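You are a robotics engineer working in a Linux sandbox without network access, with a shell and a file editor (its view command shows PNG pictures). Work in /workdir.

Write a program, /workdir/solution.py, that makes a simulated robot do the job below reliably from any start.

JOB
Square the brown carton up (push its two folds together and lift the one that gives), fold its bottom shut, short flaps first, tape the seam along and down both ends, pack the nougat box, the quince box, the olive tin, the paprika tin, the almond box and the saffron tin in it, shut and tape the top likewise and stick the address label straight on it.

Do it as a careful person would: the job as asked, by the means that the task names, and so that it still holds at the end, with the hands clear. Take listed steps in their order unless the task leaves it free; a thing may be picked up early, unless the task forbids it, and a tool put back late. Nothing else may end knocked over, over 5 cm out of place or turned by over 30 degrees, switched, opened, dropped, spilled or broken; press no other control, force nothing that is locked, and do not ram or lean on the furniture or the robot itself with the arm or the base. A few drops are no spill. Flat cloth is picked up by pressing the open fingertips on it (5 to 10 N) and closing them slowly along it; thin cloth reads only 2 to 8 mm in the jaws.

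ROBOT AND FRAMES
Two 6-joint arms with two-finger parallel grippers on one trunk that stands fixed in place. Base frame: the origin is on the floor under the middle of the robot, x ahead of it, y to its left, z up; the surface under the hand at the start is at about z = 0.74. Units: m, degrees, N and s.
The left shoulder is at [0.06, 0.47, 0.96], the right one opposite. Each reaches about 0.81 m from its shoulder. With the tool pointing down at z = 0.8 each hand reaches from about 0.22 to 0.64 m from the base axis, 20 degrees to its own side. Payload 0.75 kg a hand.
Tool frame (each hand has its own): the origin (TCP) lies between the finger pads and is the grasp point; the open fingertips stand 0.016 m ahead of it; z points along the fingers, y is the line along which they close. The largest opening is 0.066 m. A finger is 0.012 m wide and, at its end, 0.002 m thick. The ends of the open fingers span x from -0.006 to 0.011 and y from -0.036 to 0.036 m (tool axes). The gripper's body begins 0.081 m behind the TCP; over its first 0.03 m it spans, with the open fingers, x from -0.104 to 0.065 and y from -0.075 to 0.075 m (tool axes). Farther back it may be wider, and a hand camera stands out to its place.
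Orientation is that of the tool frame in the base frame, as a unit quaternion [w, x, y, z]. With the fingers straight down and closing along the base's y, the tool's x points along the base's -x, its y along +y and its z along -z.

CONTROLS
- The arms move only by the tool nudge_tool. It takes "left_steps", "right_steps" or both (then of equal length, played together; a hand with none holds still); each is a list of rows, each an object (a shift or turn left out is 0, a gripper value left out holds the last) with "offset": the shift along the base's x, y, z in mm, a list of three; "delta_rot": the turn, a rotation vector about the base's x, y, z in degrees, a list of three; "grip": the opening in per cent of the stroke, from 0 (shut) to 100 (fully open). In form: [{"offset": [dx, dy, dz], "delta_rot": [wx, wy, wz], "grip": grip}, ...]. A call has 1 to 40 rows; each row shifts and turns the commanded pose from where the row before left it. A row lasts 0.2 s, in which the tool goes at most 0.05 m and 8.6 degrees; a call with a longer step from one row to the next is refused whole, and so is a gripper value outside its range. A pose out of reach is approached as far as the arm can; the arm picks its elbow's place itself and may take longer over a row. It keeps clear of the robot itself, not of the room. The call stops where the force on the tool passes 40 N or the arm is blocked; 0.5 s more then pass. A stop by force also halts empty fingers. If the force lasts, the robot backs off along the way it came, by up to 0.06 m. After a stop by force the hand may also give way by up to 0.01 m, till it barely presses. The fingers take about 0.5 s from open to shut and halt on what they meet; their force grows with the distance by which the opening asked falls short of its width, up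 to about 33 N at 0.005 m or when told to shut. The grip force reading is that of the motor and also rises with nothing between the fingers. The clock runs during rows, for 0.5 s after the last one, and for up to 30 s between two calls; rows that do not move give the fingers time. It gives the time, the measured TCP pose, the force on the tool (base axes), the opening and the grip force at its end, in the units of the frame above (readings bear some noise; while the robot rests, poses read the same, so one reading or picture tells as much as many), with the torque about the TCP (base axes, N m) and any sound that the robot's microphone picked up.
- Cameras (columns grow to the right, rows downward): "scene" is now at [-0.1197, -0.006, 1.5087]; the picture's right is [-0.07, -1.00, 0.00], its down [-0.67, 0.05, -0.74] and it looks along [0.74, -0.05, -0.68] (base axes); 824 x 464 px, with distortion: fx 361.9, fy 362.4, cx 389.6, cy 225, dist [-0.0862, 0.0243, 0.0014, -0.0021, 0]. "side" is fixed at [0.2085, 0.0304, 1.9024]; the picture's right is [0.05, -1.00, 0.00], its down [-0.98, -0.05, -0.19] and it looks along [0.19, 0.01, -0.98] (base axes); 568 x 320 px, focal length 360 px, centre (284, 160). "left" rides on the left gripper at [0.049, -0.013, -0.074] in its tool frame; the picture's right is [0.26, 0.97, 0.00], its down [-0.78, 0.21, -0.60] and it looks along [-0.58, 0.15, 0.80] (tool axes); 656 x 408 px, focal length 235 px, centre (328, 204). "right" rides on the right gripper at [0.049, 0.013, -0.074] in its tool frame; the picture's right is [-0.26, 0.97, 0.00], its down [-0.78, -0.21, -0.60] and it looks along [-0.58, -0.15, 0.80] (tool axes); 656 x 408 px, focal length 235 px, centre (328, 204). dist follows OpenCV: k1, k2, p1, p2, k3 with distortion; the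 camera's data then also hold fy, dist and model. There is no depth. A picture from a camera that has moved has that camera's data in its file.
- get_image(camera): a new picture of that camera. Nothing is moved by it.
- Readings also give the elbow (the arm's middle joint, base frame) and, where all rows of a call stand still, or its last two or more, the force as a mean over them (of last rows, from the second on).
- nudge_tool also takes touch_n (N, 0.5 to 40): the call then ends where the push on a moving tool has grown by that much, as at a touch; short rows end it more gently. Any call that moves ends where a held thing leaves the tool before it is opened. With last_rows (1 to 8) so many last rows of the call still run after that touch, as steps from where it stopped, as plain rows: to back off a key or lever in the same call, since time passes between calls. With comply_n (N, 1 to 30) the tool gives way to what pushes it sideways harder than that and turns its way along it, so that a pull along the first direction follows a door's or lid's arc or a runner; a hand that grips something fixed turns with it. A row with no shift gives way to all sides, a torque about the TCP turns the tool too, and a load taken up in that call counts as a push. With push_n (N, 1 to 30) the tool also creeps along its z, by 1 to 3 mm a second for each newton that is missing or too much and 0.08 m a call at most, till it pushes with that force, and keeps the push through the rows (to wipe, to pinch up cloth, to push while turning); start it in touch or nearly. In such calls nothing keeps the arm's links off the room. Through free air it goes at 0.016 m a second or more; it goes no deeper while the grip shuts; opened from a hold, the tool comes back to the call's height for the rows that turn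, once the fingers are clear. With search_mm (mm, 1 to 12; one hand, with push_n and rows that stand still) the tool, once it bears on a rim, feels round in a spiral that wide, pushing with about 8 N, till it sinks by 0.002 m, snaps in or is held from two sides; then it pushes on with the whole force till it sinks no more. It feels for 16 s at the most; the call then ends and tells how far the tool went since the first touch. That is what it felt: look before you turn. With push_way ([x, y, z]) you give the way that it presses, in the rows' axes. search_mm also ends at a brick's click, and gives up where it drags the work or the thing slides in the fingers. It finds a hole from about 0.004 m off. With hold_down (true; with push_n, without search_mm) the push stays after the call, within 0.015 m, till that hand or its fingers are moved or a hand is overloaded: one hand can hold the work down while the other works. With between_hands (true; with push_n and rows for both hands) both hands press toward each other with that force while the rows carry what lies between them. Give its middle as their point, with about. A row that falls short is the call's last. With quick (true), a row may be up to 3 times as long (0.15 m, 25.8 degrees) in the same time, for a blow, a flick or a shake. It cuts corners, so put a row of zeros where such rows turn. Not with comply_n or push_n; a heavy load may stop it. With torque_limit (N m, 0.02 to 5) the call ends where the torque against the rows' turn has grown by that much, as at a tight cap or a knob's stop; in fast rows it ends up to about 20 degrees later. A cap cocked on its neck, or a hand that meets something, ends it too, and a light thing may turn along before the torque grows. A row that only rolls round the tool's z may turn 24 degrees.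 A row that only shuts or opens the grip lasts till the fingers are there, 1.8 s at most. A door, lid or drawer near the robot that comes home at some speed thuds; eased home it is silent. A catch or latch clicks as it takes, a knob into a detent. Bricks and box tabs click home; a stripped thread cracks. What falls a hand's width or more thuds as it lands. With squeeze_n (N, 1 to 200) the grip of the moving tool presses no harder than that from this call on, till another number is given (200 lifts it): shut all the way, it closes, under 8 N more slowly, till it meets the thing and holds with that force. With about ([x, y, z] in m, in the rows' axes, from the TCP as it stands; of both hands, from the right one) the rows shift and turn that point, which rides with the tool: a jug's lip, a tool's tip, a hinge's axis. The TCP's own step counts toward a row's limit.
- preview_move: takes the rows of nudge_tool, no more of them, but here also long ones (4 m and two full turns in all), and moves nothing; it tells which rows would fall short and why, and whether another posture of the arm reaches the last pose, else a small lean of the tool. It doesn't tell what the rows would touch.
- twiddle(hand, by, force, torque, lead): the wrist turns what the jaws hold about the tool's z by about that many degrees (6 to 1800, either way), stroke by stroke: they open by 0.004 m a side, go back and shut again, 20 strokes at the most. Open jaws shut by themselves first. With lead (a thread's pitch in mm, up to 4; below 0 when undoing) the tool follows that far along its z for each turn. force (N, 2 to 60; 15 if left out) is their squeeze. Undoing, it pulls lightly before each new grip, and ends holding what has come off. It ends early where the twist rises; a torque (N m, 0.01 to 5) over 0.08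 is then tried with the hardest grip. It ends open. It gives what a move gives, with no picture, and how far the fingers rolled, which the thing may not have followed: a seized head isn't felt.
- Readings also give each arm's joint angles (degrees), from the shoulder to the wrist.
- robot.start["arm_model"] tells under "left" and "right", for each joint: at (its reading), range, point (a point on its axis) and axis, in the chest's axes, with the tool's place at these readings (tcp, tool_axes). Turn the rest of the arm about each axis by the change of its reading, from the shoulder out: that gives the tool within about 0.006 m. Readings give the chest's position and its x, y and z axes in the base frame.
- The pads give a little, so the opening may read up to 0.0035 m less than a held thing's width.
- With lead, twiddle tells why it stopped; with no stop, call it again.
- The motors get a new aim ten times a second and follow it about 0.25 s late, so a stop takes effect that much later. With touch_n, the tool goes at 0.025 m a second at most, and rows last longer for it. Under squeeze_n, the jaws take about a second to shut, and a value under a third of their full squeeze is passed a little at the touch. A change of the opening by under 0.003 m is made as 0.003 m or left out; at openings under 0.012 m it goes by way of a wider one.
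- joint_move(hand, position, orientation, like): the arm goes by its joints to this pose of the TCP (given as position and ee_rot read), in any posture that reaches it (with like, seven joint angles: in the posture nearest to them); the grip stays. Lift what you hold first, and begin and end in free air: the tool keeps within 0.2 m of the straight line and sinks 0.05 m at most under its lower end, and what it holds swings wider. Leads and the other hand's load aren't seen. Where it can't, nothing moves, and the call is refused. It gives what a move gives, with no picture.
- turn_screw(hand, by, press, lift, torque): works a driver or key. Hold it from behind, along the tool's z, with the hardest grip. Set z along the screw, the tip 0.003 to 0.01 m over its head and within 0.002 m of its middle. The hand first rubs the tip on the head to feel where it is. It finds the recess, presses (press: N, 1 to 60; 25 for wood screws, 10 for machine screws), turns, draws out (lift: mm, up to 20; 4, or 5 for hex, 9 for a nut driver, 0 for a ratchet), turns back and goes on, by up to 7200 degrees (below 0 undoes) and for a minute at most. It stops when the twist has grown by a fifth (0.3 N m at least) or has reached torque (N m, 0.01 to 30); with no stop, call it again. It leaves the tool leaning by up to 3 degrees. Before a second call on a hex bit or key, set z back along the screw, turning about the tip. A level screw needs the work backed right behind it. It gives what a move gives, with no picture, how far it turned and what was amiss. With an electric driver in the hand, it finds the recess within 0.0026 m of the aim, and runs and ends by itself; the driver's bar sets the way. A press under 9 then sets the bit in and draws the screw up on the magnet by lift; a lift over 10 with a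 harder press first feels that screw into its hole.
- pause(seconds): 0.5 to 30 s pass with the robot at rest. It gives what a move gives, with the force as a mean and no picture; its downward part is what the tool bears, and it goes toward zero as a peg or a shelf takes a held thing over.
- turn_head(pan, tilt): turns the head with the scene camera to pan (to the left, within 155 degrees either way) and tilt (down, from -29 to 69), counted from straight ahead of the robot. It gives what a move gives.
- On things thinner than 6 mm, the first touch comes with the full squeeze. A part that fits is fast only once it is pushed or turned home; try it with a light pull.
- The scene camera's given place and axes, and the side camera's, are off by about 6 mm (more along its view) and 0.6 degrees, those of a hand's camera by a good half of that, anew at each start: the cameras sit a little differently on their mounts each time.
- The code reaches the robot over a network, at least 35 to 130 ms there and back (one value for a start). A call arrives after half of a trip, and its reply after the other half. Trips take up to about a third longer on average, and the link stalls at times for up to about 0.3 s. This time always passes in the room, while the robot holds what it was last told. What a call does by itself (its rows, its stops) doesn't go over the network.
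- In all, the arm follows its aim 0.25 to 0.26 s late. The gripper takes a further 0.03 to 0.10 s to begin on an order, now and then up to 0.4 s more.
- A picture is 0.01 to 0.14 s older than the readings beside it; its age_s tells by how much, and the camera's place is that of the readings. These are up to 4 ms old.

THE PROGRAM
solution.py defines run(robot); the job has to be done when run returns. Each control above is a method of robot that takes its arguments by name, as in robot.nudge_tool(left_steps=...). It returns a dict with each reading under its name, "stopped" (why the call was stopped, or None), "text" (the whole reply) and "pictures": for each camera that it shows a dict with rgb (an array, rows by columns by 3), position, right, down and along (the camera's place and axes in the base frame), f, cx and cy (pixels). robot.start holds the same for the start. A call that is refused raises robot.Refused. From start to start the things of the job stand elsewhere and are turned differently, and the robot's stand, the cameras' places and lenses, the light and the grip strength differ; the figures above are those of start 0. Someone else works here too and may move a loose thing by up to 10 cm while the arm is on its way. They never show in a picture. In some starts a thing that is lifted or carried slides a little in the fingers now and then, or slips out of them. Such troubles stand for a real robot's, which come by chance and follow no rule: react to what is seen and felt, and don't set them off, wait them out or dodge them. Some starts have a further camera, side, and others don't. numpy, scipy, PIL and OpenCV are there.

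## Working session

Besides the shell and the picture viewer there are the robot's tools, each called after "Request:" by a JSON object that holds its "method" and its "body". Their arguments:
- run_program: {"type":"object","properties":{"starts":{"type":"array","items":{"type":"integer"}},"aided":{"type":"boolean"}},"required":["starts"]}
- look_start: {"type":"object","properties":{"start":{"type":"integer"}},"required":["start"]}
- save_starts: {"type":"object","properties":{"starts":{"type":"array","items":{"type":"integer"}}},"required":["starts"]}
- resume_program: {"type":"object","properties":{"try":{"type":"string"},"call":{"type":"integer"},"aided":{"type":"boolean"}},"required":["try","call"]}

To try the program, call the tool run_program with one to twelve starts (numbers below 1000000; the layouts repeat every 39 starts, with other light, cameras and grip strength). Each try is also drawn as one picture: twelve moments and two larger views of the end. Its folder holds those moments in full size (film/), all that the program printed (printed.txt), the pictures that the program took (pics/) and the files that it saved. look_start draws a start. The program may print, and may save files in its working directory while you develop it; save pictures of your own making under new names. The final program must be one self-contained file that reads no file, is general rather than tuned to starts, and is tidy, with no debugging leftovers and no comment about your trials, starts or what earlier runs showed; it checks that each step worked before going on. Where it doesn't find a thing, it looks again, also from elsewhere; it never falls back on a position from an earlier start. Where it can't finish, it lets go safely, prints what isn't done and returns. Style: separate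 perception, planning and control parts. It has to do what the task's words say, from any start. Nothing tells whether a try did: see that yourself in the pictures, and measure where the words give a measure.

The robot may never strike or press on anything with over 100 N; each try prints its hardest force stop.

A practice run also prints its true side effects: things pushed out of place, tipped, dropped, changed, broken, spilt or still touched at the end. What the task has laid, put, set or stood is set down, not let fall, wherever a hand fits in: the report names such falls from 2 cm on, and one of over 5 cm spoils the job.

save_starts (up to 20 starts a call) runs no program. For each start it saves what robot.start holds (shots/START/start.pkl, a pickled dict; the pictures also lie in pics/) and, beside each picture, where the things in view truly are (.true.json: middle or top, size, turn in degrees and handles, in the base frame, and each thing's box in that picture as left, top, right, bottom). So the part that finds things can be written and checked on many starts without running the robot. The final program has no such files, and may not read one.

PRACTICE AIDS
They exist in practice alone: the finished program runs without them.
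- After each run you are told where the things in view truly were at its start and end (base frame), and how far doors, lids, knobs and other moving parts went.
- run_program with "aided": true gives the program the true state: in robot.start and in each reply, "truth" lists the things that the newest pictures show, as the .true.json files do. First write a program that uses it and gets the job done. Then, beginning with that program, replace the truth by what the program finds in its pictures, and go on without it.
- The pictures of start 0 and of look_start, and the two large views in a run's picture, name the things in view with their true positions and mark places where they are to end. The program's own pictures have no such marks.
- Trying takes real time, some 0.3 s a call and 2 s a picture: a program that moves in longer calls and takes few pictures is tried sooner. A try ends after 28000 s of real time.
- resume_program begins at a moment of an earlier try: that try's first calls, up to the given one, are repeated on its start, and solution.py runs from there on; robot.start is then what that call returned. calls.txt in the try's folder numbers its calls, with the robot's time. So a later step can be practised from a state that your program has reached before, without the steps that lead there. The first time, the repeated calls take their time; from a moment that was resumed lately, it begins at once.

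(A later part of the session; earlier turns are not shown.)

```bash
cd /workdir && wc -l src/*.py tmp/steps.py dev/*.py && cat src/a_base.py
```

```text
   224 src/a_base.py
   314 src/b_vision.py
   283 src/c_things.py
    90 src/d_eyes.py
   564 src/e_plan.py
   242 src/f_ctrl.py
    53 src/g_job.py
   264 tmp/steps.py
    13 dev/ana.py
    59 dev/calfit.py
    27 dev/camfit.py
    12 dev/crop.py
    95 dev/dbg.py
    36 dev/kin.py
    14 dev/lay.py
    35 dev/lib0.py
    85 dev/lib1.py
    43 dev/mock.py
    13 dev/mont.py
     5 dev/st.py
    19 dev/top.py
    36 dev/vis0.py
    44 dev/vz.py
  2570 total
"""Squares a flat carton up, shuts and tapes it, packs it, and labels it, with two soft arms."""
import functools
import itertools

import cv2
import numpy as np
from scipy.ndimage import map_coordinates
from scipy.optimize import least_squares
from scipy.spatial.transform import Rotation

# ======================================================================================
# Geometry and the arms' kinematics (metres and degrees)
# ======================================================================================

X, Y, Z = np.eye(3)
HANDS = ("left", "right")


class Failure(Exception):
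    """A step cannot be done."""


def vec(*values):
    return np.array(values, float)


def norm(v):
    return float(np.linalg.norm(v))


def unit(v):
    return np.asarray(v, float) / max(norm(v), 1e-12)


def cross(a, b):
    return vec(a[1] * b[2] - a[2] * b[1], a[2] * b[0] - a[0] * b[2], a[0] * b[1] - a[1] * b[0])


def cosd(a):
    return np.cos(np.radians(a))


def sind(a):
    return np.sin(np.radians(a))


def atan2d(y, x):
    return np.degrees(np.arctan2(y, x))


def wrap(a, period=360.0):
    return (a + period / 2) % period - period / 2


def heading(yaw):
    return vec(cosd(yaw), sind(yaw), 0)


def rot_x(a):
    c, s = cosd(a), sind(a)
    return np.array([[1, 0, 0], [0, c, -s], [0, s, c]])


def rot_y(a):
    c, s = cosd(a), sind(a)
    return np.array([[c, 0, s], [0, 1, 0], [-s, 0, c]])


def rot_z(a):
    c, s = cosd(a), sind(a)
    return np.array([[c, -s, 0], [s, c, 0], [0, 0, 1]])


def from_rotvec(w):
    return Rotation.from_rotvec(np.radians(w)).as_matrix()


def to_rotvec(R):
    return np.degrees(Rotation.from_matrix(R).as_rotvec())


def rot(axis, angle):
    return from_rotvec(unit(axis) * angle)


def frame(z, y=None, x=None):
    """Axes with this z, and with y or x as near as can be to the one given."""
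    z = unit(z)
    if y is not None:
        y = unit(y - z * (y @ z))
        return np.column_stack([cross(y, z), y, z])
    x = unit(x - z * (x @ z))
    return np.column_stack([x, cross(z, x), z])


class Pose:
    """A place p and axes R."""

    def __init__(self, p, R):
        self.p, self.R = np.asarray(p, float), R

    def __matmul__(self, other):
        if isinstance(other, Pose):
            return Pose(self.p + self.R @ other.p, self.R @ other.R)
        return np.asarray(other, float) @ self.R.T + self.p

    def __add__(self, shift):
        return Pose(self.p + shift, self.R)

    def __sub__(self, shift):
        return Pose(self.p - shift, self.R)

    def inverse(self):
        return Pose(-self.R.T @ self.p, self.R.T)

    def turned(self, R, about):
        return Pose(about + R @ (self.p - about), R @ self.R)

    def gap(self, other):
        return norm(other.p - self.p), norm(to_rotvec(other.R @ self.R.T))

    def towards(self, other, part):
        turn = from_rotvec(to_rotvec(other.R @ self.R.T) * part)
        return Pose(self.p + (other.p - self.p) * part, turn @ self.R)


UPPER_ARM, FOREARM, HAND_LENGTH, ELBOW_SKEW = 0.3058, 0.300, 0.1997, 11.28
SHOULDER = {"left": vec(0.06, 0.47, 0.96), "right": vec(0.06, -0.47, 0.96)}
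MIRROR = {"left": -1, "right": 1}
JOINT_RANGE = np.array([[-175, 175], [-104, 70], [2, 178], [-175, 175], [-105, 126], [-175, 175]], float)
WRIST_TO_TOOL = np.array([[0, 0, 1], [0, 1, 0], [-1, 0, 0]], float)
TIP = 0.016
DOWN = frame(-Z, y=Y)


def arm_chain(hand, q):
    """The tool's pose, the elbow, the wrist and the six joint axes."""
    m = MIRROR[hand]
    R1 = rot_z(m * q[0])
    R2 = R1 @ rot_y(q[1] + ELBOW_SKEW - 90)
    R3 = R2 @ rot_y(q[2] - ELBOW_SKEW)
    R4 = R3 @ rot_x(m * q[3])
    R6 = R4 @ rot_y(q[4]) @ rot_x(m * q[5])
    elbow = SHOULDER[hand] + R2[:, 0] * UPPER_ARM
    wrist = elbow + R3[:, 0] * FOREARM
    axes = np.array([m * Z, R1[:, 1], R1[:, 1], m * R3[:, 0], R4[:, 1], m * R6[:, 0]])
    return Pose(wrist + R6[:, 0] * HAND_LENGTH, R6 @ WRIST_TO_TOOL), elbow, wrist, axes


def forward(hand, q):
    return arm_chain(hand, q)[0]


def inverse(hand, pose, near=None):
    """Joint angles for a pose (elbow up), continuing from `near`; None out of reach."""
    m = MIRROR[hand]
    d = pose.p - pose.R[:, 2] * HAND_LENGTH - SHOULDER[hand]
    span = norm(d)
    if not 0.1 < span < UPPER_ARM + FOREARM - 1e-4:
        return None
    swing = atan2d(d[1], d[0])
    bend = np.degrees(np.arccos((span ** 2 - UPPER_ARM ** 2 - FOREARM ** 2) / (2 * UPPER_ARM * FOREARM)))
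    rise = atan2d(d[2], np.hypot(d[0], d[1])) + atan2d(FOREARM * sind(bend), UPPER_ARM + FOREARM * cosd(bend))
    M = (rot_z(swing) @ rot_y(bend - rise)).T @ pose.R @ WRIST_TO_TOOL.T
    q = vec(m * swing, 90 - rise - ELBOW_SKEW, bend + ELBOW_SKEW, m * atan2d(M[1, 0], -M[2, 0]),
            np.degrees(np.arccos(np.clip(M[0, 0], -1, 1))), m * atan2d(M[0, 1], M[0, 2]))
    if near is None:
        return q
    flipped = q * vec(1, 1, 1, 1, -1, 1) + vec(0, 0, 0, 180, 0, 180)
    return min((near + wrap(c - near) for c in (q, flipped)), key=lambda c: norm(c - near))


def flip(q):
    """The wrist's other posture for the same pose."""
    return wrap(q * vec(1, 1, 1, 1, -1, 1) + vec(0, 0, 0, 180, 0, 180))


def joint_path(hand, start, end):
    """Even steps by the joints."""
    marks = [forward(hand, start + (end - start) * k / 4) for k in range(5)]
    longest = max(max(np.array(m.gap(n)) / (0.036, 6.5)) for m, n in zip(marks, marks[1:]))
    count = int(np.ceil(max(4 * longest, np.abs(end - start).max() / 9, 1e-6)))
    return [start + (end - start) * (k + 1) / count for k in range(count)]


def joint_margin(q):
    if q is None:
        return -99.0
    return float(np.minimum(q - JOINT_RANGE[:, 0], JOINT_RANGE[:, 1] - q).min())


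def at_tips(point, R, ahead=TIP):
    """The tool's pose that has the middle between the fingertips at this point."""
    return Pose(point - R[:, 2] * ahead, R)


@functools.cache
def hand_balls(opening):
    """The hand as balls (x, y, z, radius) in the tool's axes."""
    fingers = [(0.0025, side * (opening / 2 + 0.7 * r - 0.004), z, r) for side in (-1, 1)
               for z, r in zip(np.linspace(0.009, -0.066, 8), np.linspace(0.008, 0.023, 8))]
    rail = [(0, y, -0.1, 0.027) for y in (-0.055, -0.025, 0.025, 0.055)]
    cameras = [(-0.078, 0, -0.105, 0.032), (-0.04, 0, -0.12, 0.022), (0.048, 0, -0.095, 0.021)]
    return np.array(fingers + rail + cameras + [(0, 0, -0.135, 0.038), (0, 0, -0.175, 0.036)])


def arm_balls(hand, q, opening, load=None):
    """The hand, the balls of its load if any, and the arm's links."""
    tool, elbow, wrist, _ = arm_chain(hand, q)
    balls = hand_balls(round(opening, 3)) if load is None else np.r_[hand_balls(round(opening, 3)), load]
    links = np.r_[np.linspace(wrist, elbow, 8), np.linspace(elbow, SHOULDER[hand], 7)[1:]]
    return np.r_[np.c_[tool @ balls[:, :3], balls[:, 3]], np.c_[links, np.full(len(links), 0.045)]]


HAND_HULL = np.array([(x, y, z) for x in (-0.104, 0.065) for y in (-0.075, 0.075) for z in (-0.081, -0.111)]
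                     + [(x, y, z) for x in (-0.03, 0.03) for y in (-0.03, 0.03) for z in (-0.16, -0.23)]
                     + [(0, y, TIP) for y in (-0.036, 0.036)])
PLATFORM_FRONT, PLATFORM_TOP = 0.185, 0.83


def platform_clearance(pose):
    """How far the hand keeps from the platform that the arms stand on."""
    hull = pose @ HAND_HULL
    return float(np.maximum(hull[:, 0] - PLATFORM_FRONT, hull[:, 2] - PLATFORM_TOP).min())
```

```bash
cd /workdir && cat src/e_plan.py
```

```text
# ======================================================================================
# Planning: room to move, postures and routes
# ======================================================================================

PARK = {h: inverse(h, Pose(SHOULDER[h] + vec(0.27, 0, 0.1), DOWN)) for h in HANDS}
OTHER = {"left": "right", "right": "left"}


def block(low, high):
    return Box(Pose((vec(*low) + high) / 2, np.eye(3)), (vec(*high) - low) / 2)


class Room:
    """What the arms have to keep clear of: the parts of each thing."""

    def __init__(self):
        self.things = {"table": [block((-1, -2, 0), (2, 2, TABLE))],
                       "platform": [block((-0.3, -0.7, 0), (PLATFORM_FRONT - 0.01, 0.7, PLATFORM_TOP - 0.01))],
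                       "leaflet": [block((0.58, -0.25, 0), (0.9, 0.3, 0.95))]}

    def gaps(self, balls, but=()):
        """For each ball, how far it keeps from everything."""
        return np.min([part.distance(balls[:, :3]) for name, parts in self.things.items() if name not in but
                       for part in parts], axis=0) - balls[:, 3]


def between(balls, others):
    """For each ball, how far it keeps from the others."""
    apart = np.linalg.norm(balls[:, None, :3] - others[:, :3], axis=2) - others[:, 3]
    return apart.min(1) - balls[:, 3]


def raised(hand, q, height):
    """A posture like q with the hand that much higher, or as near to that as the arm comes."""
    higher = inverse(hand, forward(hand, q) + Z * height, q)
    if joint_margin(higher) > 0 and np.abs(higher - q).max() < 40 and abs(higher[4]) > 14 and higher[4] * q[4] > 0:
        return higher
    return q - vec(0, np.degrees(height / 0.4), 0, 0, 0, 0)


def route(hand, start, end, gap_at):
    """Postures that lead from start to end; gap_at tells how much room a list of postures has."""
    wanted = min(0.025, gap_at([start]) - 0.002, gap_at([end]) - 0.002)
    home = np.r_[PARK[hand][:3], (start[3:] + end[3:]) / 2]
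    home[4] = np.sign(end[4]) * max(abs(home[4]), 30)
    ways = [[raised(hand, start, a)] * (a > 0) + middle + [raised(hand, end, b)] * (b > 0) + [end]
            for middle in ([], [home])
            for a, b in ((0, 0), (0.04, 0), (0, 0.04), (0.04, 0.04), (0.1, 0), (0, 0.1), (0.1, 0.1), (0.2, 0.2))]
    best = (-1, None)
    for way in ways:
        gap = gap_at([q for a, b in zip([start] + way, way) for q in joint_path(hand, a, b)])
        if gap >= wanted:
            return way
        best = max(best, (gap, way), key=lambda item: item[0])
    if best[0] < min(wanted, 0) - 0.004:
        raise Failure(f"the {hand} arm finds no free way")
    return best[1]


def viewpoints(hand, mount, target, heights, offsets, gap_at):
    """Postures whose hand camera has the target in the part of its picture that the fingers leave free."""
    sight = frame(mount.R @ vec(0, -0.42, 1), x=X)
    postures = []
    for height, offset, around, roll in itertools.product(heights, offsets, range(0, 360, 60), range(0, 360, 30)):
        eye = target + heading(around + roll / 6) * offset + Z * height
        R = frame(target - eye, x=heading(roll)) @ sight.T
        q = inverse(hand, Pose(eye - R @ mount.p, R))
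        if joint_margin(q) > 8 and q[4] > 20 and q[2] > 30 and abs(q[3]) < 100 and gap_at([q]) > 0.035:
            postures.append(q)
    return postures


def shortest_tour(start, postures):
    tour, left = [start], list(postures)
    while left:
        tour.append(left.pop(int(np.argmin([np.abs(q - tour[-1]).max() for q in left]))))
    return tour[1:]


# A stroke is a list of stops of one tool: its pose, and the force and torque that it exerts there.

def wrench(force, lever=(0, 0, 0)):
    """A force that the tool exerts at this offset from the TCP, with its torque."""
    return np.r_[force, cross(lever, force)]


def stop(pose, force=0 * Z):
    return pose, wrench(force, pose.R[:, 2] * TIP)


def rate(hand, stroke, gap_at, flipped=False):
    """The least margin along a stroke, in degrees and millimetres alike, and its first posture."""
    q = inverse(hand, stroke[0][0])
    postures = [flip(q) if flipped and q is not None else q]
    for pose, _ in stroke[1:]:
        postures.append(None if postures[-1] is None else inverse(hand, pose, postures[-1]))
    if postures[-1] is None:
        return -99.0, None
    joints = min(min(joint_margin(q), abs(q[4]) - 10, q[2] - 30) for q in postures)
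    return min(joints, 1000 * gap_at(postures)), postures[0]


def best_stroke(hand, strokes, gap_at, near, flips=(False,), enough=12):
    """The margin, index and first posture of the best of these strokes; earlier ones are preferred."""
    rated = [(*rate(hand, stroke, gap_at, flipped), i) for i, stroke in enumerate(strokes) for flipped in flips]
    margin, q, i = max(rated, key=lambda r: -99 if r[1] is None else
                       min(r[0], enough) - 0.01 * np.abs(r[1] - near).max() - 3 * r[2] / len(strokes))
    return margin, i, q


def leaning(toward, tilt):
    """The direction that points down, and by tilt toward a level direction."""
    return -Z * cosd(tilt) + toward * sind(tilt)


def within_reach(hand, point, z):
    """z, leant away from the shoulder till the wrist is well within reach."""
    away = unit((point - SHOULDER[hand]) * (1, 1, 0))
    for _ in range(60):
        if norm(point - z * (HAND_LENGTH + TIP) - SHOULDER[hand]) < 0.575:
            break
        z = unit(z + away * 0.02)
    return z


def at_edge(point, R, x):
    """The tool's pose that has this point on the fingertips' end, so far along the tool's x."""
    return Pose(point - R @ vec(x, 0, TIP), R)


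BACK_EDGE, TIP_MIDDLE, FRONT_EDGE = -0.006, 0.0025, 0.011


def part_way(carton, goal, part):
    return carton.moved(carton.numbers[:3] + (goal.numbers[:3] - carton.numbers[:3]) * part)


# ======================================================================================
# Planning: the strokes that square the carton up, stand it, fold it and turn it over
# ======================================================================================

def dragging(carton, goal):
    """Ways for open fingertips to press on the flat carton and take it along."""
    strokes = []
    for along, roll in itertools.product((0, -0.08, 0.08), range(0, 360, 90)):
        poses = [at_edge(c.middle + c.u * along + Z * 0.004, rot_z(c.yaw + roll) @ DOWN, TIP_MIDDLE)
                 for c in (part_way(carton, goal, part) for part in np.linspace(0, 1, 5))]
        force = -Z * 10 + unit(poses[-1].p - poses[0].p) * 3
        strokes.append([stop(poses[0] + Z * 0.03), stop(poses[0]), stop(poses[0], -Z * 10)]
                       + [stop(pose, force) for pose in poses[1:]] + [stop(poses[-1]), stop(poses[-1] + Z * 0.04)])
    return strokes


def fold_tools(carton, corner):
    """The tools' axes for pushing on the two folds."""
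    left, right = 17 + min(70, 45 * np.clip((corner - 30) / 80, 0, 2)), 20 + 25 * np.clip((corner - 30) / 60, 0, 1)
    return frame(leaning(carton.u, left), y=carton.w), frame(leaning(-carton.u, right), y=-carton.w)


def popping(carton):
    """Both hands come down beside the flat carton's folds and push; the right one lifts its fold."""
    u, (left, right) = carton.u, fold_tools(carton, 0)
    left, right = at_tips(carton.middle * (1, 1, 0) - u * 0.188 + Z * (TABLE + 0.003), left), \
        at_tips(carton.middle * (1, 1, 0) + u * 0.190 + Z * (TABLE + 0.0065), right)
    return {"left": [stop(left + Z * z) for z in (0.07, 0.02, 0.003, 0)] + [stop(left + u * 0.01), stop(left + u * 0.022)]
            + [stop(left + u * (0.022 + 0.002 * i)) for i in range(3, 8)],
            "right": [stop(right + Z * z) for z in (0.07, 0.02, 0.003, 0)] + [stop(right - u * 0.01), stop(right - u * 0.026 + Z * 0.003)]
            + [stop(right - u * (0.026 + 0.003 * i) + Z * (0.003 + 0.01 * i)) for i in range(3, 8)]}


def squeezing(carton, stops):
    """Both hands on the two sharp folds, through these stops: the corner's angle, and how far they press in."""
    u, strokes = carton.u, {h: [] for h in HANDS}
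    for corner, lead in stops:
        slope = 24 * np.clip((corner - 45) / 75, 0, 2)
        foot = (carton.middle * (1, 1, 0) + Z * (TABLE + 0.0035)
                + u * (LENGTH / 2 - WIDTH / 2 * cosd(carton.corner) + 0.05 * (cosd(carton.corner) - cosd(corner))))
        low = foot + LENGTH * (Z * sind(slope) - u * cosd(slope))
        high = foot + WIDTH * (u * cosd(corner - slope) + Z * sind(corner - slope))
        way, (left, right) = unit(high - low), fold_tools(carton, corner)
        strokes["left"].append(stop(at_edge(low - u * 0.003 + Z * 0.002 + way * lead, left, BACK_EDGE)))
        strokes["right"].append(stop(at_edge(high + u * 0.003 - way * lead, right, BACK_EDGE)))
    return strokes


def standing_up(carton, goal):
    """Ways for the right hand to pinch the lying carton's upper near flap and tip the carton onto its far ones."""
    strokes = []
    for skew in (25, 10, 40):
        poses = []
        for part in np.linspace(0, 1, 13):
            R = rot_z(carton.yaw + (goal.yaw - carton.yaw) * part ** 2) @ rot_x(90 - 90 * part)
            pose = Pose(carton.middle + (goal.middle - carton.middle) * part, R)
            lowest = pose @ vec(0, -(WIDTH + CARD) / 2, -HEIGHT / 2 - FLAP)
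            pose = pose + Z * (TABLE + 0.002 * cosd(90 * part) + 0.004 * sind(180 * part) - lowest[2])
            bend = max(0, 12 - 72 * part)
            way = vec(0, -sind(bend), -cosd(bend))
            hinge = vec(0.02, WIDTH / 2 * sind(carton.corner) + CARD / 2, HEIGHT / 2 + 0.001)
            poses.append(pose @ Pose(hinge - way * 0.052, frame(way * cosd(skew) - X * sind(skew), x=X)))
        under, back = poses[0] - Z * 0.009, -poses[0].R[:, 2]
        strokes.append([stop(p) for p in [under + back * 0.045 + Z * 0.01, under, *poses, poses[-1] - poses[-1].R[:, 2] * 0.05]])
    return strokes


def shifting(carton, goal):
    """Ways to pinch a raised long flap and slide the carton by it."""
    strokes = []
    for side, roll in itertools.product((RIGHT, LEFT), (1, -1)):
        poses = [c.hinge(side) @ Pose(Z * 0.057, frame(-Z, y=roll * Y))
                 for c in (part_way(carton, goal, part) for part in np.linspace(0, 1, 9))]
        strokes.append([stop(p) for p in [poses[0] + Z * 0.045, poses[0], *(p + Z * 0.002 for p in poses), poses[-1] + Z * 0.045]])
    return strokes


SHORT_CREASE, LONG_CREASE = 0.0028, 0.0058  # N m per degree


def folding(carton, side, stops, axes, way=1, pressing=True):
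    """Fingertips that fold a flap in (or out, with way -1) through these stops of angle and radius.

    axes gives the tool's axes from the angle and the point of touch.
    """
    hinge, stroke = carton.hinge(side), []
    ahead, stiffness = -way * hinge.R[:, 1], (LONG_CREASE if side % 2 else SHORT_CREASE) * pressing
    for angle, radius in stops:
        along, face = Z * cosd(angle) + ahead * sind(angle), Z * sind(angle) - ahead * cosd(angle)
        point = hinge.p + Z * 0.001 + along * radius
        R = axes(angle, point)
        lean = atan2d(R[:, 2] @ ahead, -R[2, 2])
        if angle < -lean:  # then the flap's edge rides on the side of the fingers
            point, face = point + (along + R[:, 2]) * (0.07 - radius), -Z * sind(lean) - ahead * cosd(lean)
        thickness = 0.0015 + 0.0085 * abs(face @ R[:, 0]) + 0.002 * abs(face @ R[:, 1])
        moment = stiffness * np.clip(angle - way * carton.flaps[side], 0, 0.22 * max(angle, 0) + 24)
        stroke.append(stop(at_edge(point + face * thickness, R, TIP_MIDDLE), -face * moment / radius))
    return stroke


def led_in(stroke, *offsets):
    """The stroke, after stops at these offsets from its first."""
    return [stop(stroke[0][0] + offset) for offset in offsets] + stroke


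def short_side(carton, hand):
    """The short flap that lies toward this hand's side."""
    return FAR if (carton.u[1] > 0) == (hand == "left") else NEAR


def overfolding(carton, hand, side):
    """A short flap is folded well past shut, so that it stays near shut, and let back; the hold is at stop 8."""
    out = carton.hinge(side).R[:, 1]
    if carton.stance == ON_FLAPS:
        radii = (0.052, 0.05, 0.045, 0.035, 0.026, 0.024, 0.024)

        def axes(angle, point):
            return frame(within_reach(hand, point, leaning(-out, np.interp(angle, (0, 100), (20, 5)))), x=-out)
    else:
        radii = (0.055, 0.055, 0.055, 0.048, 0.04, 0.04, 0.042)

        def axes(angle, point):
            if side == FAR:
                return frame(within_reach(hand, point, leaning(-carton.w, 20)), x=carton.w)
            return frame(within_reach(hand, point, leaning(-out, 22)), x=-out)

    first = min(carton.flaps[side], 85)
    angles = np.maximum((first, 20, 45, 65, 90, 110, 133), first)
    stops = [(a, np.interp(a, (0, 20, 45, 65, 90, 110, 133), radii)) for a in angles]
    back = folding(carton, side, [(a, radii[4]) for a in (110, 80, 60)], axes, pressing=False)
    clear = (out * cosd(first) - Z * sind(first) * -1) * 0.018
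    return led_in(folding(carton, side, stops, axes), clear + Z * 0.04, clear) + back + [stop(back[-1][0] + Z * 0.07)]


def splaying(carton, hand):
    """A long flap is bent outward, out of the way, and let back; the hold is at stop 10."""
    side = LEFT if hand == "left" else RIGHT
    out = carton.hinge(side).R[:, 1]

    def axes(angle, point):
        return frame(within_reach(hand, point, leaning(-out, 25)), x=carton.w)

    first = min(-carton.flaps[side], 60)
    stroke = folding(carton, side, [(a, 0.052) for a in np.linspace(first, 120, 9)], axes, -1)
    back = folding(carton, side, [(a, 0.052) for a in (105, 85, 65)], axes, -1, False)
    clear = (Z * sind(first) - out * cosd(first)) * 0.014
    return led_in(stroke, clear + Z * 0.04, clear) + back + [stop(back[-1][0] + Z * 0.06)]


def closing(carton, hand):
    """Ways to fold a long flap shut."""
    side, strokes = LEFT if hand == "left" else RIGHT, []
    out, first = carton.hinge(side).R[:, 1], carton.flaps[side] - 2
    for skew in (0, 12, 25):
        R = frame(leaning(-out * cosd(skew) + carton.u * sind(skew), 45), x=-Z)
        stroke = folding(carton, side, [(a, 0.052) for a in np.linspace(first, 90, 12)], lambda angle, point: R)
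        clear = out * 0.02 + Z * 0.015 * (first > 20)
        back = clear - R[:, 2] * 0.035
        strokes.append(led_in(stroke, back + Z * 0.03, back, clear))
    return strokes


def on_lid(carton, back, aside, skew, tilt):
    """The left tool's pose with its fingertips on the shut flaps, so far toward the near end and to the left."""
    R = frame(leaning(carton.u * sind(skew) - carton.w * cosd(skew), tilt), x=-Z)
    return at_edge(carton.top - carton.u * back + carton.w * aside, R, FRONT_EDGE)


def flap_arc(carton, angle):
    """From a place on the shut left flap to where that is with the flap at this angle."""
    return 0.0526 * (carton.w * (1 - sind(angle)) + Z * cosd(angle))


def spanning(carton):
    """The left hand folds its flap shut again and holds both down, a finger on each."""
    pose = on_lid(carton, 0.06, 0, 35, 42)
    return ([stop(pose + flap_arc(carton, 35) + Z * 0.02), stop(pose + flap_arc(carton, 38))]
            + [stop(pose + flap_arc(carton, a), -(Z * sind(a) + carton.w * cosd(a)) * (a - 45) / 7.5) for a in range(50, 91, 10)]
            + [stop(pose, -Z * 17)])


def pinning(carton):
    """The left hand holds the carton down beside the tape's way."""
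    pose = on_lid(carton, 0.04, 0.053, 25, 45)
    return [stop(pose + Z * 0.012), stop(pose + Z * 0.004), stop(pose, -Z * 3), stop(pose, -Z * 15)]


def turning_over(carton, goal):
    """The open left hand rolls the carton about the shut right one, which is its other pivot."""
    start, end = carton.middle + Z * 0.002, goal.middle - Z * 0.006
    keys = ([(0, start[2], 4)] * 2 + [(0, 0.89, 4)]
            + [(a, np.interp(a, (0, 25, 90, 180), (0.905, 0.918, 0.91, 0.85)), np.interp(a, (110, 180), (4, 10)))
               for a in range(0, 181, 10)] + [(180, 0.81, 13)] + [(180, end[2], 13)] * 2)
    strokes = {h: [] for h in HANDS}
    for i, (angle, height, tilt) in enumerate(keys):
        c = part_way(carton, goal, angle / 180)
        middle, force = vec(*c.middle[:2], height), c.w * (8 if 0 < i < len(keys) - 1 else 0)
        left = frame(-c.w, y=rot(c.w, 186 + angle) @ c.u) @ rot_y(tilt)
        strokes["left"].append(stop(at_edge(middle + c.w * 0.073, left, BACK_EDGE), -force))
        strokes["right"].append(stop(at_edge(middle - c.w * 0.073 - Z * 0.009, frame(c.w, x=-Z) @ rot_y(35), BACK_EDGE), force))
    for hand, side in zip(HANDS, (1, -1)):
        last, out = strokes[hand][-1][0], goal.w * side
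        strokes[hand] = (led_in(strokes[hand], carton.w * side * 0.035 + Z * 0.01, carton.w * side * 0.012)
                         + [stop(last + out * 0.015), stop(last + out * 0.025 + Z * 0.05), stop(last + out * 0.04 + Z * 0.15)])
    return strokes


# ======================================================================================
# Planning: the strokes with the tape gun, the goods and the label
# ======================================================================================

GUN_GRIP = Pose(vec(-0.178, 0.0355, -0.004), rot_y(-42) @ DOWN)
GUN_WEIGHT, GUN_MIDDLE = 2.8, vec(-0.12, 0.052, 0)


def gun_stop(gun, grip, force=0 * Z):
    """The stop that has the gun at this pose, carried, and exerting this force with its roller."""
    tool = gun @ grip
    return tool, wrench(Z * GUN_WEIGHT, gun @ GUN_MIDDLE - tool.p) + wrench(force, gun.p - tool.p)


def fetching_gun(gun):
    tool = gun @ GUN_GRIP
    return [stop(tool - tool.R[:, 2] * 0.06 + Z * 0.03), stop(tool - tool.R[:, 2] * 0.035), stop(tool),
            gun_stop(gun + Z * 0.02, GUN_GRIP), gun_stop(gun + Z * 0.1, GUN_GRIP)]


TAPING = {  # the roller's middle along the seam and above the lid, its push along the seam and down, the gun's pitch
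    "to the far end": [(-0.135, 0.05, 0, 0, 60), (-0.135, -0.045, 0, 0, 60)],
    "up the far end": [(-0.12, -0.045, 0, 0, 60), (-0.12, -0.045, 5, 0, 60), (-0.12, -0.005, 5, 0, 60),
                       (-0.1184, 0.006, 4.5, 2.5, 60), (-0.114, 0.0104, 2.5, 6, 60), (-0.108, 0.012, 1, 7, 60),
                       (-0.04, 0.012, 1, 7, 56)],
    "along the seam": [(0.03, 0.012, 2, 7, 48), (0.1, 0.012, 2, 7, 40), (0.11, 0.012, 2, 5, 40)],
    "round the near edge": [(0.123, 0.012, 2, 0, 39), (0.125, 0, 1, 2, 38), (0.123, -0.015, 0, 2, 38)],
    "down the near end": [(0.12, -0.02, -4, 2, 38), (0.12, -0.055, -5, 2, 38)],
    "off": [(0.135, -0.05, 0, 0, 42), (0.145, -0.02, 0, 0, 44), (0.14, 0.06, 0, 0, 48)],
}


def taping(carton, grip, *legs):
    """The gun is drawn toward the robot, handle first."""
    way, stroke = -carton.u, []
    for along, above, onward, down, pitch in (row for leg in legs for row in TAPING[leg]):
        nose, up = -way * cosd(pitch) - Z * sind(pitch), Z * cosd(pitch) - way * sind(pitch)
        gun = Pose(carton.top + way * along + Z * above, np.column_stack([nose, up, cross(nose, up)]))
        stroke.append(gun_stop(gun, grip, way * onward - Z * down))
    return stroke


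STOWAGE = {  # along and across the carton, above the table; where along its length it is gripped
    "nougat box": (0.055, -0.004, 0.008, 0), "quince box": (0, -0.028, 0.004, 0.012),
    "olive tin": (-0.056, 0.022, 0.008, -0.012), "paprika tin": (0, 0.037, 0.004, -0.01),
    "almond box": (0, -0.028, 0.038, 0.008), "saffron tin": (0, 0.035, 0.044, -0.004),
}


def goods_grip(name, half):
    return at_tips(vec(STOWAGE[name][3], 0, half[2] - 0.014), frame(leaning(-X, 12), x=X))


def picking(name, box):
    """Ways to take one of the goods; the hand looks from the first stop."""
    tools = [box.pose @ Pose(0 * Z, rot_z(turn)) @ goods_grip(name, box.half) for turn in (0, 180)]
    return [[stop(tool + Z * z) for z in (0.085, 0.028, 0, 0.03, 0.09)] for tool in tools]


def stowed(name, half, carton):
    along, across, floor, _ = STOWAGE[name]
    middle = carton.middle * (1, 1, 0) + carton.u * along + carton.w * across + Z * (TABLE + floor + half[2])
    return Box(Pose(middle, rot_z(carton.yaw + 90)), half)


def stowing(name, half, carton):
    """Goods at the ends go in leaning, so that the hand clears the short flaps; they are let go at stop 3."""
    along, grip, place = STOWAGE[name][0], goods_grip(name, half), stowed(name, half, carton).pose
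    tilt = 17 * np.sign(along)
    rise = 0.004 + half[2] * (cosd(tilt) - 1) + half[1] * abs(sind(tilt))
    down = (place.turned(rot(carton.w, -tilt), place.p) + Z * rise) @ grip
    over = (place - carton.u * along * 0.9 + Z * (rise + 0.035)) @ grip
    top = over + Z * (0.96 - over.p[2])
    return [stop(p) for p in (top, over, down + Z * 0.012, down, down + Z * 0.02, over + Z * 0.02, top)]


def peeling(label):
    """Ways to pinch the label's free end and peel it off; it is pinched at stop 2."""
    way, strokes = label.pose.R[:, 0], []
    for pitch, side in itertools.product((35, 45, 55), (1, -1)):
        tool = at_tips(label.pose.p - way * 0.033, frame(leaning(way, 90 - pitch), y=side * Z))
        strokes.append([stop(tool + way * ahead + Z * up) for ahead, up in
                        ((-0.03, 0.04), (-0.03, 0.002), (0, 0), (0.023, 0.057), (0.023, 0.12))])
    return strokes


LABEL_ASIDE = -0.034


def laying(carton, side):
    """The label is laid along the seam, its hanging end first; the fingers draw out after stop 5."""
    middle, R = carton.top + carton.w * LABEL_ASIDE, frame(leaning(carton.u, 65), y=side * Z)
    poses = [at_tips(middle + carton.u * (0.045 - 0.078 * cosd(a)) + Z * (0.078 * sind(a) + 0.003), R) for a in (30, 20, 10, 0)]
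    return [stop(p) for p in (poses[0] + Z * 0.07, poses[0] + Z * 0.015, *poses,
                              poses[-1] - carton.u * 0.04 + Z * 0.004, poses[-1] - carton.u * 0.07 + Z * 0.08)]


def dabbing(carton, along):
    """The left fingertips press the label on, so far from its middle."""
    pose = on_lid(carton, -along, LABEL_ASIDE, 0, 35)
    return [stop(pose + Z * 0.04), stop(pose + Z * 0.008), stop(pose), stop(pose, -Z * 5), stop(pose + Z * 0.02)]


# ======================================================================================
# Planning: where to work
# ======================================================================================

def rehearse(room, hand, strokes, opening=0.03, flips=(False,), but=(), load=None):
    """The margin of the best of these strokes, the carton and the other arm aside."""
    def gap_at(postures):
        balls = [arm_balls(hand, q, opening, load)[:-12] for q in postures]
        return room.gaps(np.concatenate(balls), ("carton", *but)).min()

    best = -99.0
    for stroke, flipped in itertools.product(strokes, flips):
        best = max(best, rate(hand, stroke, gap_at, flipped)[0])
        if best > 15:
            break
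    return best


def carton_room(room, carton):
    """How many millimetres the carton keeps from the other things."""
    corners = np.array([part.corners() for part in carton.parts()])
    points = np.concatenate([corners, (corners + corners[:, ::-1][:, [3, 2, 1, 0, 7, 6, 5, 4]]) / 2]).reshape(-1, 3)
    return 1000 * room.gaps(np.c_[points, np.zeros(len(points))], ("carton", "table")).min()


def best_place(places, cost, margins, enough=12):
    """The place with the most margin less cost; margins yields its limits one by one."""
    best = (-np.inf, None)
    for place in sorted(places, key=cost):
        value = enough - cost(place)
        for margin in margins(place) if value > best[0] else ():
            value = min(value, margin - cost(place))
            if value <= best[0]:
                break
        best = max(best, (value, place), key=lambda item: item[0])
    return best[1]


def squaring_place(room, carton):
    """Where the flat carton is to lie so that both folds can be pushed."""
    def cost(c):
        shift = norm(c.middle - carton.middle) + abs(c.yaw - carton.yaw) / 400
        return (2 * (shift > 0) + 20 * shift + 0.25 * max(abs(c.yaw + 90) - 12, 0)
                + 100 * max(abs(c.middle[1]) - 0.05, 0) + 100 * max(abs(c.middle[0] - 0.4) - 0.025, 0))

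    def margins(c):
        yield carton_room(room, c)
        pop, squeeze = popping(c), squeezing(c, [(a, 0.006) for a in (45, 90, 135)])
        for hand in HANDS:
            yield rehearse(room, hand, [pop[hand][1:6:2] + squeeze[hand]], 0.066, but=("table",))
        if c is not carton:
            start = carton_room(room, carton)
            yield 12 + 2 * (min(carton_room(room, part_way(carton, c, part)) for part in (0.2, 0.4, 0.7)) - min(start, 4))

    grid = itertools.product(np.arange(0.36, 0.47, 0.02), np.arange(-0.14, 0.17, 0.02), range(-130, -49, 10))
    return best_place([carton] + [carton.moved(numbers) for numbers in grid], cost, margins)


def standing_place(room, carton):
    """Where the lying carton is to be stood, for its short bottom flaps to be folded."""
    def cost(c):
        return 60 * abs(c.middle[1]) + 100 * abs(c.middle[0] - 0.39) + 0.2 * abs(c.yaw + 90) + 10 * norm(c.middle - carton.middle)

    def margins(c):
        yield carton_room(room, c) - 15
        yield rehearse(room, "right", [stroke[::3] for stroke in standing_up(carton, c)])
        for hand in HANDS:
            yield rehearse(room, hand, [overfolding(c, hand, short_side(c, hand))[::4]])

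    grid = itertools.product((0.37, 0.39, 0.41), np.arange(-0.1, 0.15, 0.02), (-105, -90))
    return best_place([Carton(*numbers, carton.corner, ON_FLAPS) for numbers in grid], cost, margins)


GUN_LOAD = np.c_[GUN_GRIP.inverse() @ GUN_BALLS[:, :3], GUN_BALLS[:, 3]]


def taping_margins(room, c):
    yield carton_room(room, c) - 10
    yield rehearse(room, "left", [spanning(c)[::7] + pinning(c)[-1:]], 0.066)
    yield rehearse(room, "right", [taping(c, GUN_GRIP, *TAPING)[::2]], 0.018, (True,), ("gun",), GUN_LOAD)
    for hand in HANDS:
        yield rehearse(room, hand, [stroke[::4] for stroke in closing(c, hand)])


def turning_margins(room, c, goal):
    for hand, stroke in turning_over(c, goal).items():
        yield rehearse(room, hand, [stroke[::5] + stroke[-4:-1]], 0.066 * (hand == "left"), (hand == "left",), ("table",))


def packing_margins(room, c):
    yield from taping_margins(room, c.with_flaps({LEFT: -73, RIGHT: -73}))
    for hand in HANDS:
        yield rehearse(room, hand, [overfolding(c, hand, short_side(c, hand))[::4]], 0)
        yield rehearse(room, hand, [splaying(c, hand)[::5]])
    for name in ("nougat box", "olive tin"):
        yield rehearse(room, "left", [stowing(name, np.array(GOODS[name][0]) / 2, c)[:4]], 0.05)
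    yield rehearse(room, "right", [laying(c, side)[::2] for side in (1, -1)], 0.008, (True, False))


def stations(stance):
    grid = itertools.product(np.arange(0.355, 0.45, 0.015), np.arange(-0.135, 0.1, 0.015), (18, 25, 32, 39, 46))
    return [Carton(*numbers, 90, stance) for numbers in grid]


def station_cost(c):
    return 60 * norm(c.middle[:2] - (0.385, -0.03)) + 0.15 * abs(c.yaw - 32)


def bottom_station(room):
    return best_place(stations(ON_FLAPS), station_cost, lambda c: taping_margins(room, c))


def top_station(room, carton):
    """Where the carton is to come down when it is turned over."""
    return best_place(stations(UPRIGHT), station_cost,
                      lambda c: itertools.chain(turning_margins(room, carton, c), packing_margins(room, c)))
```

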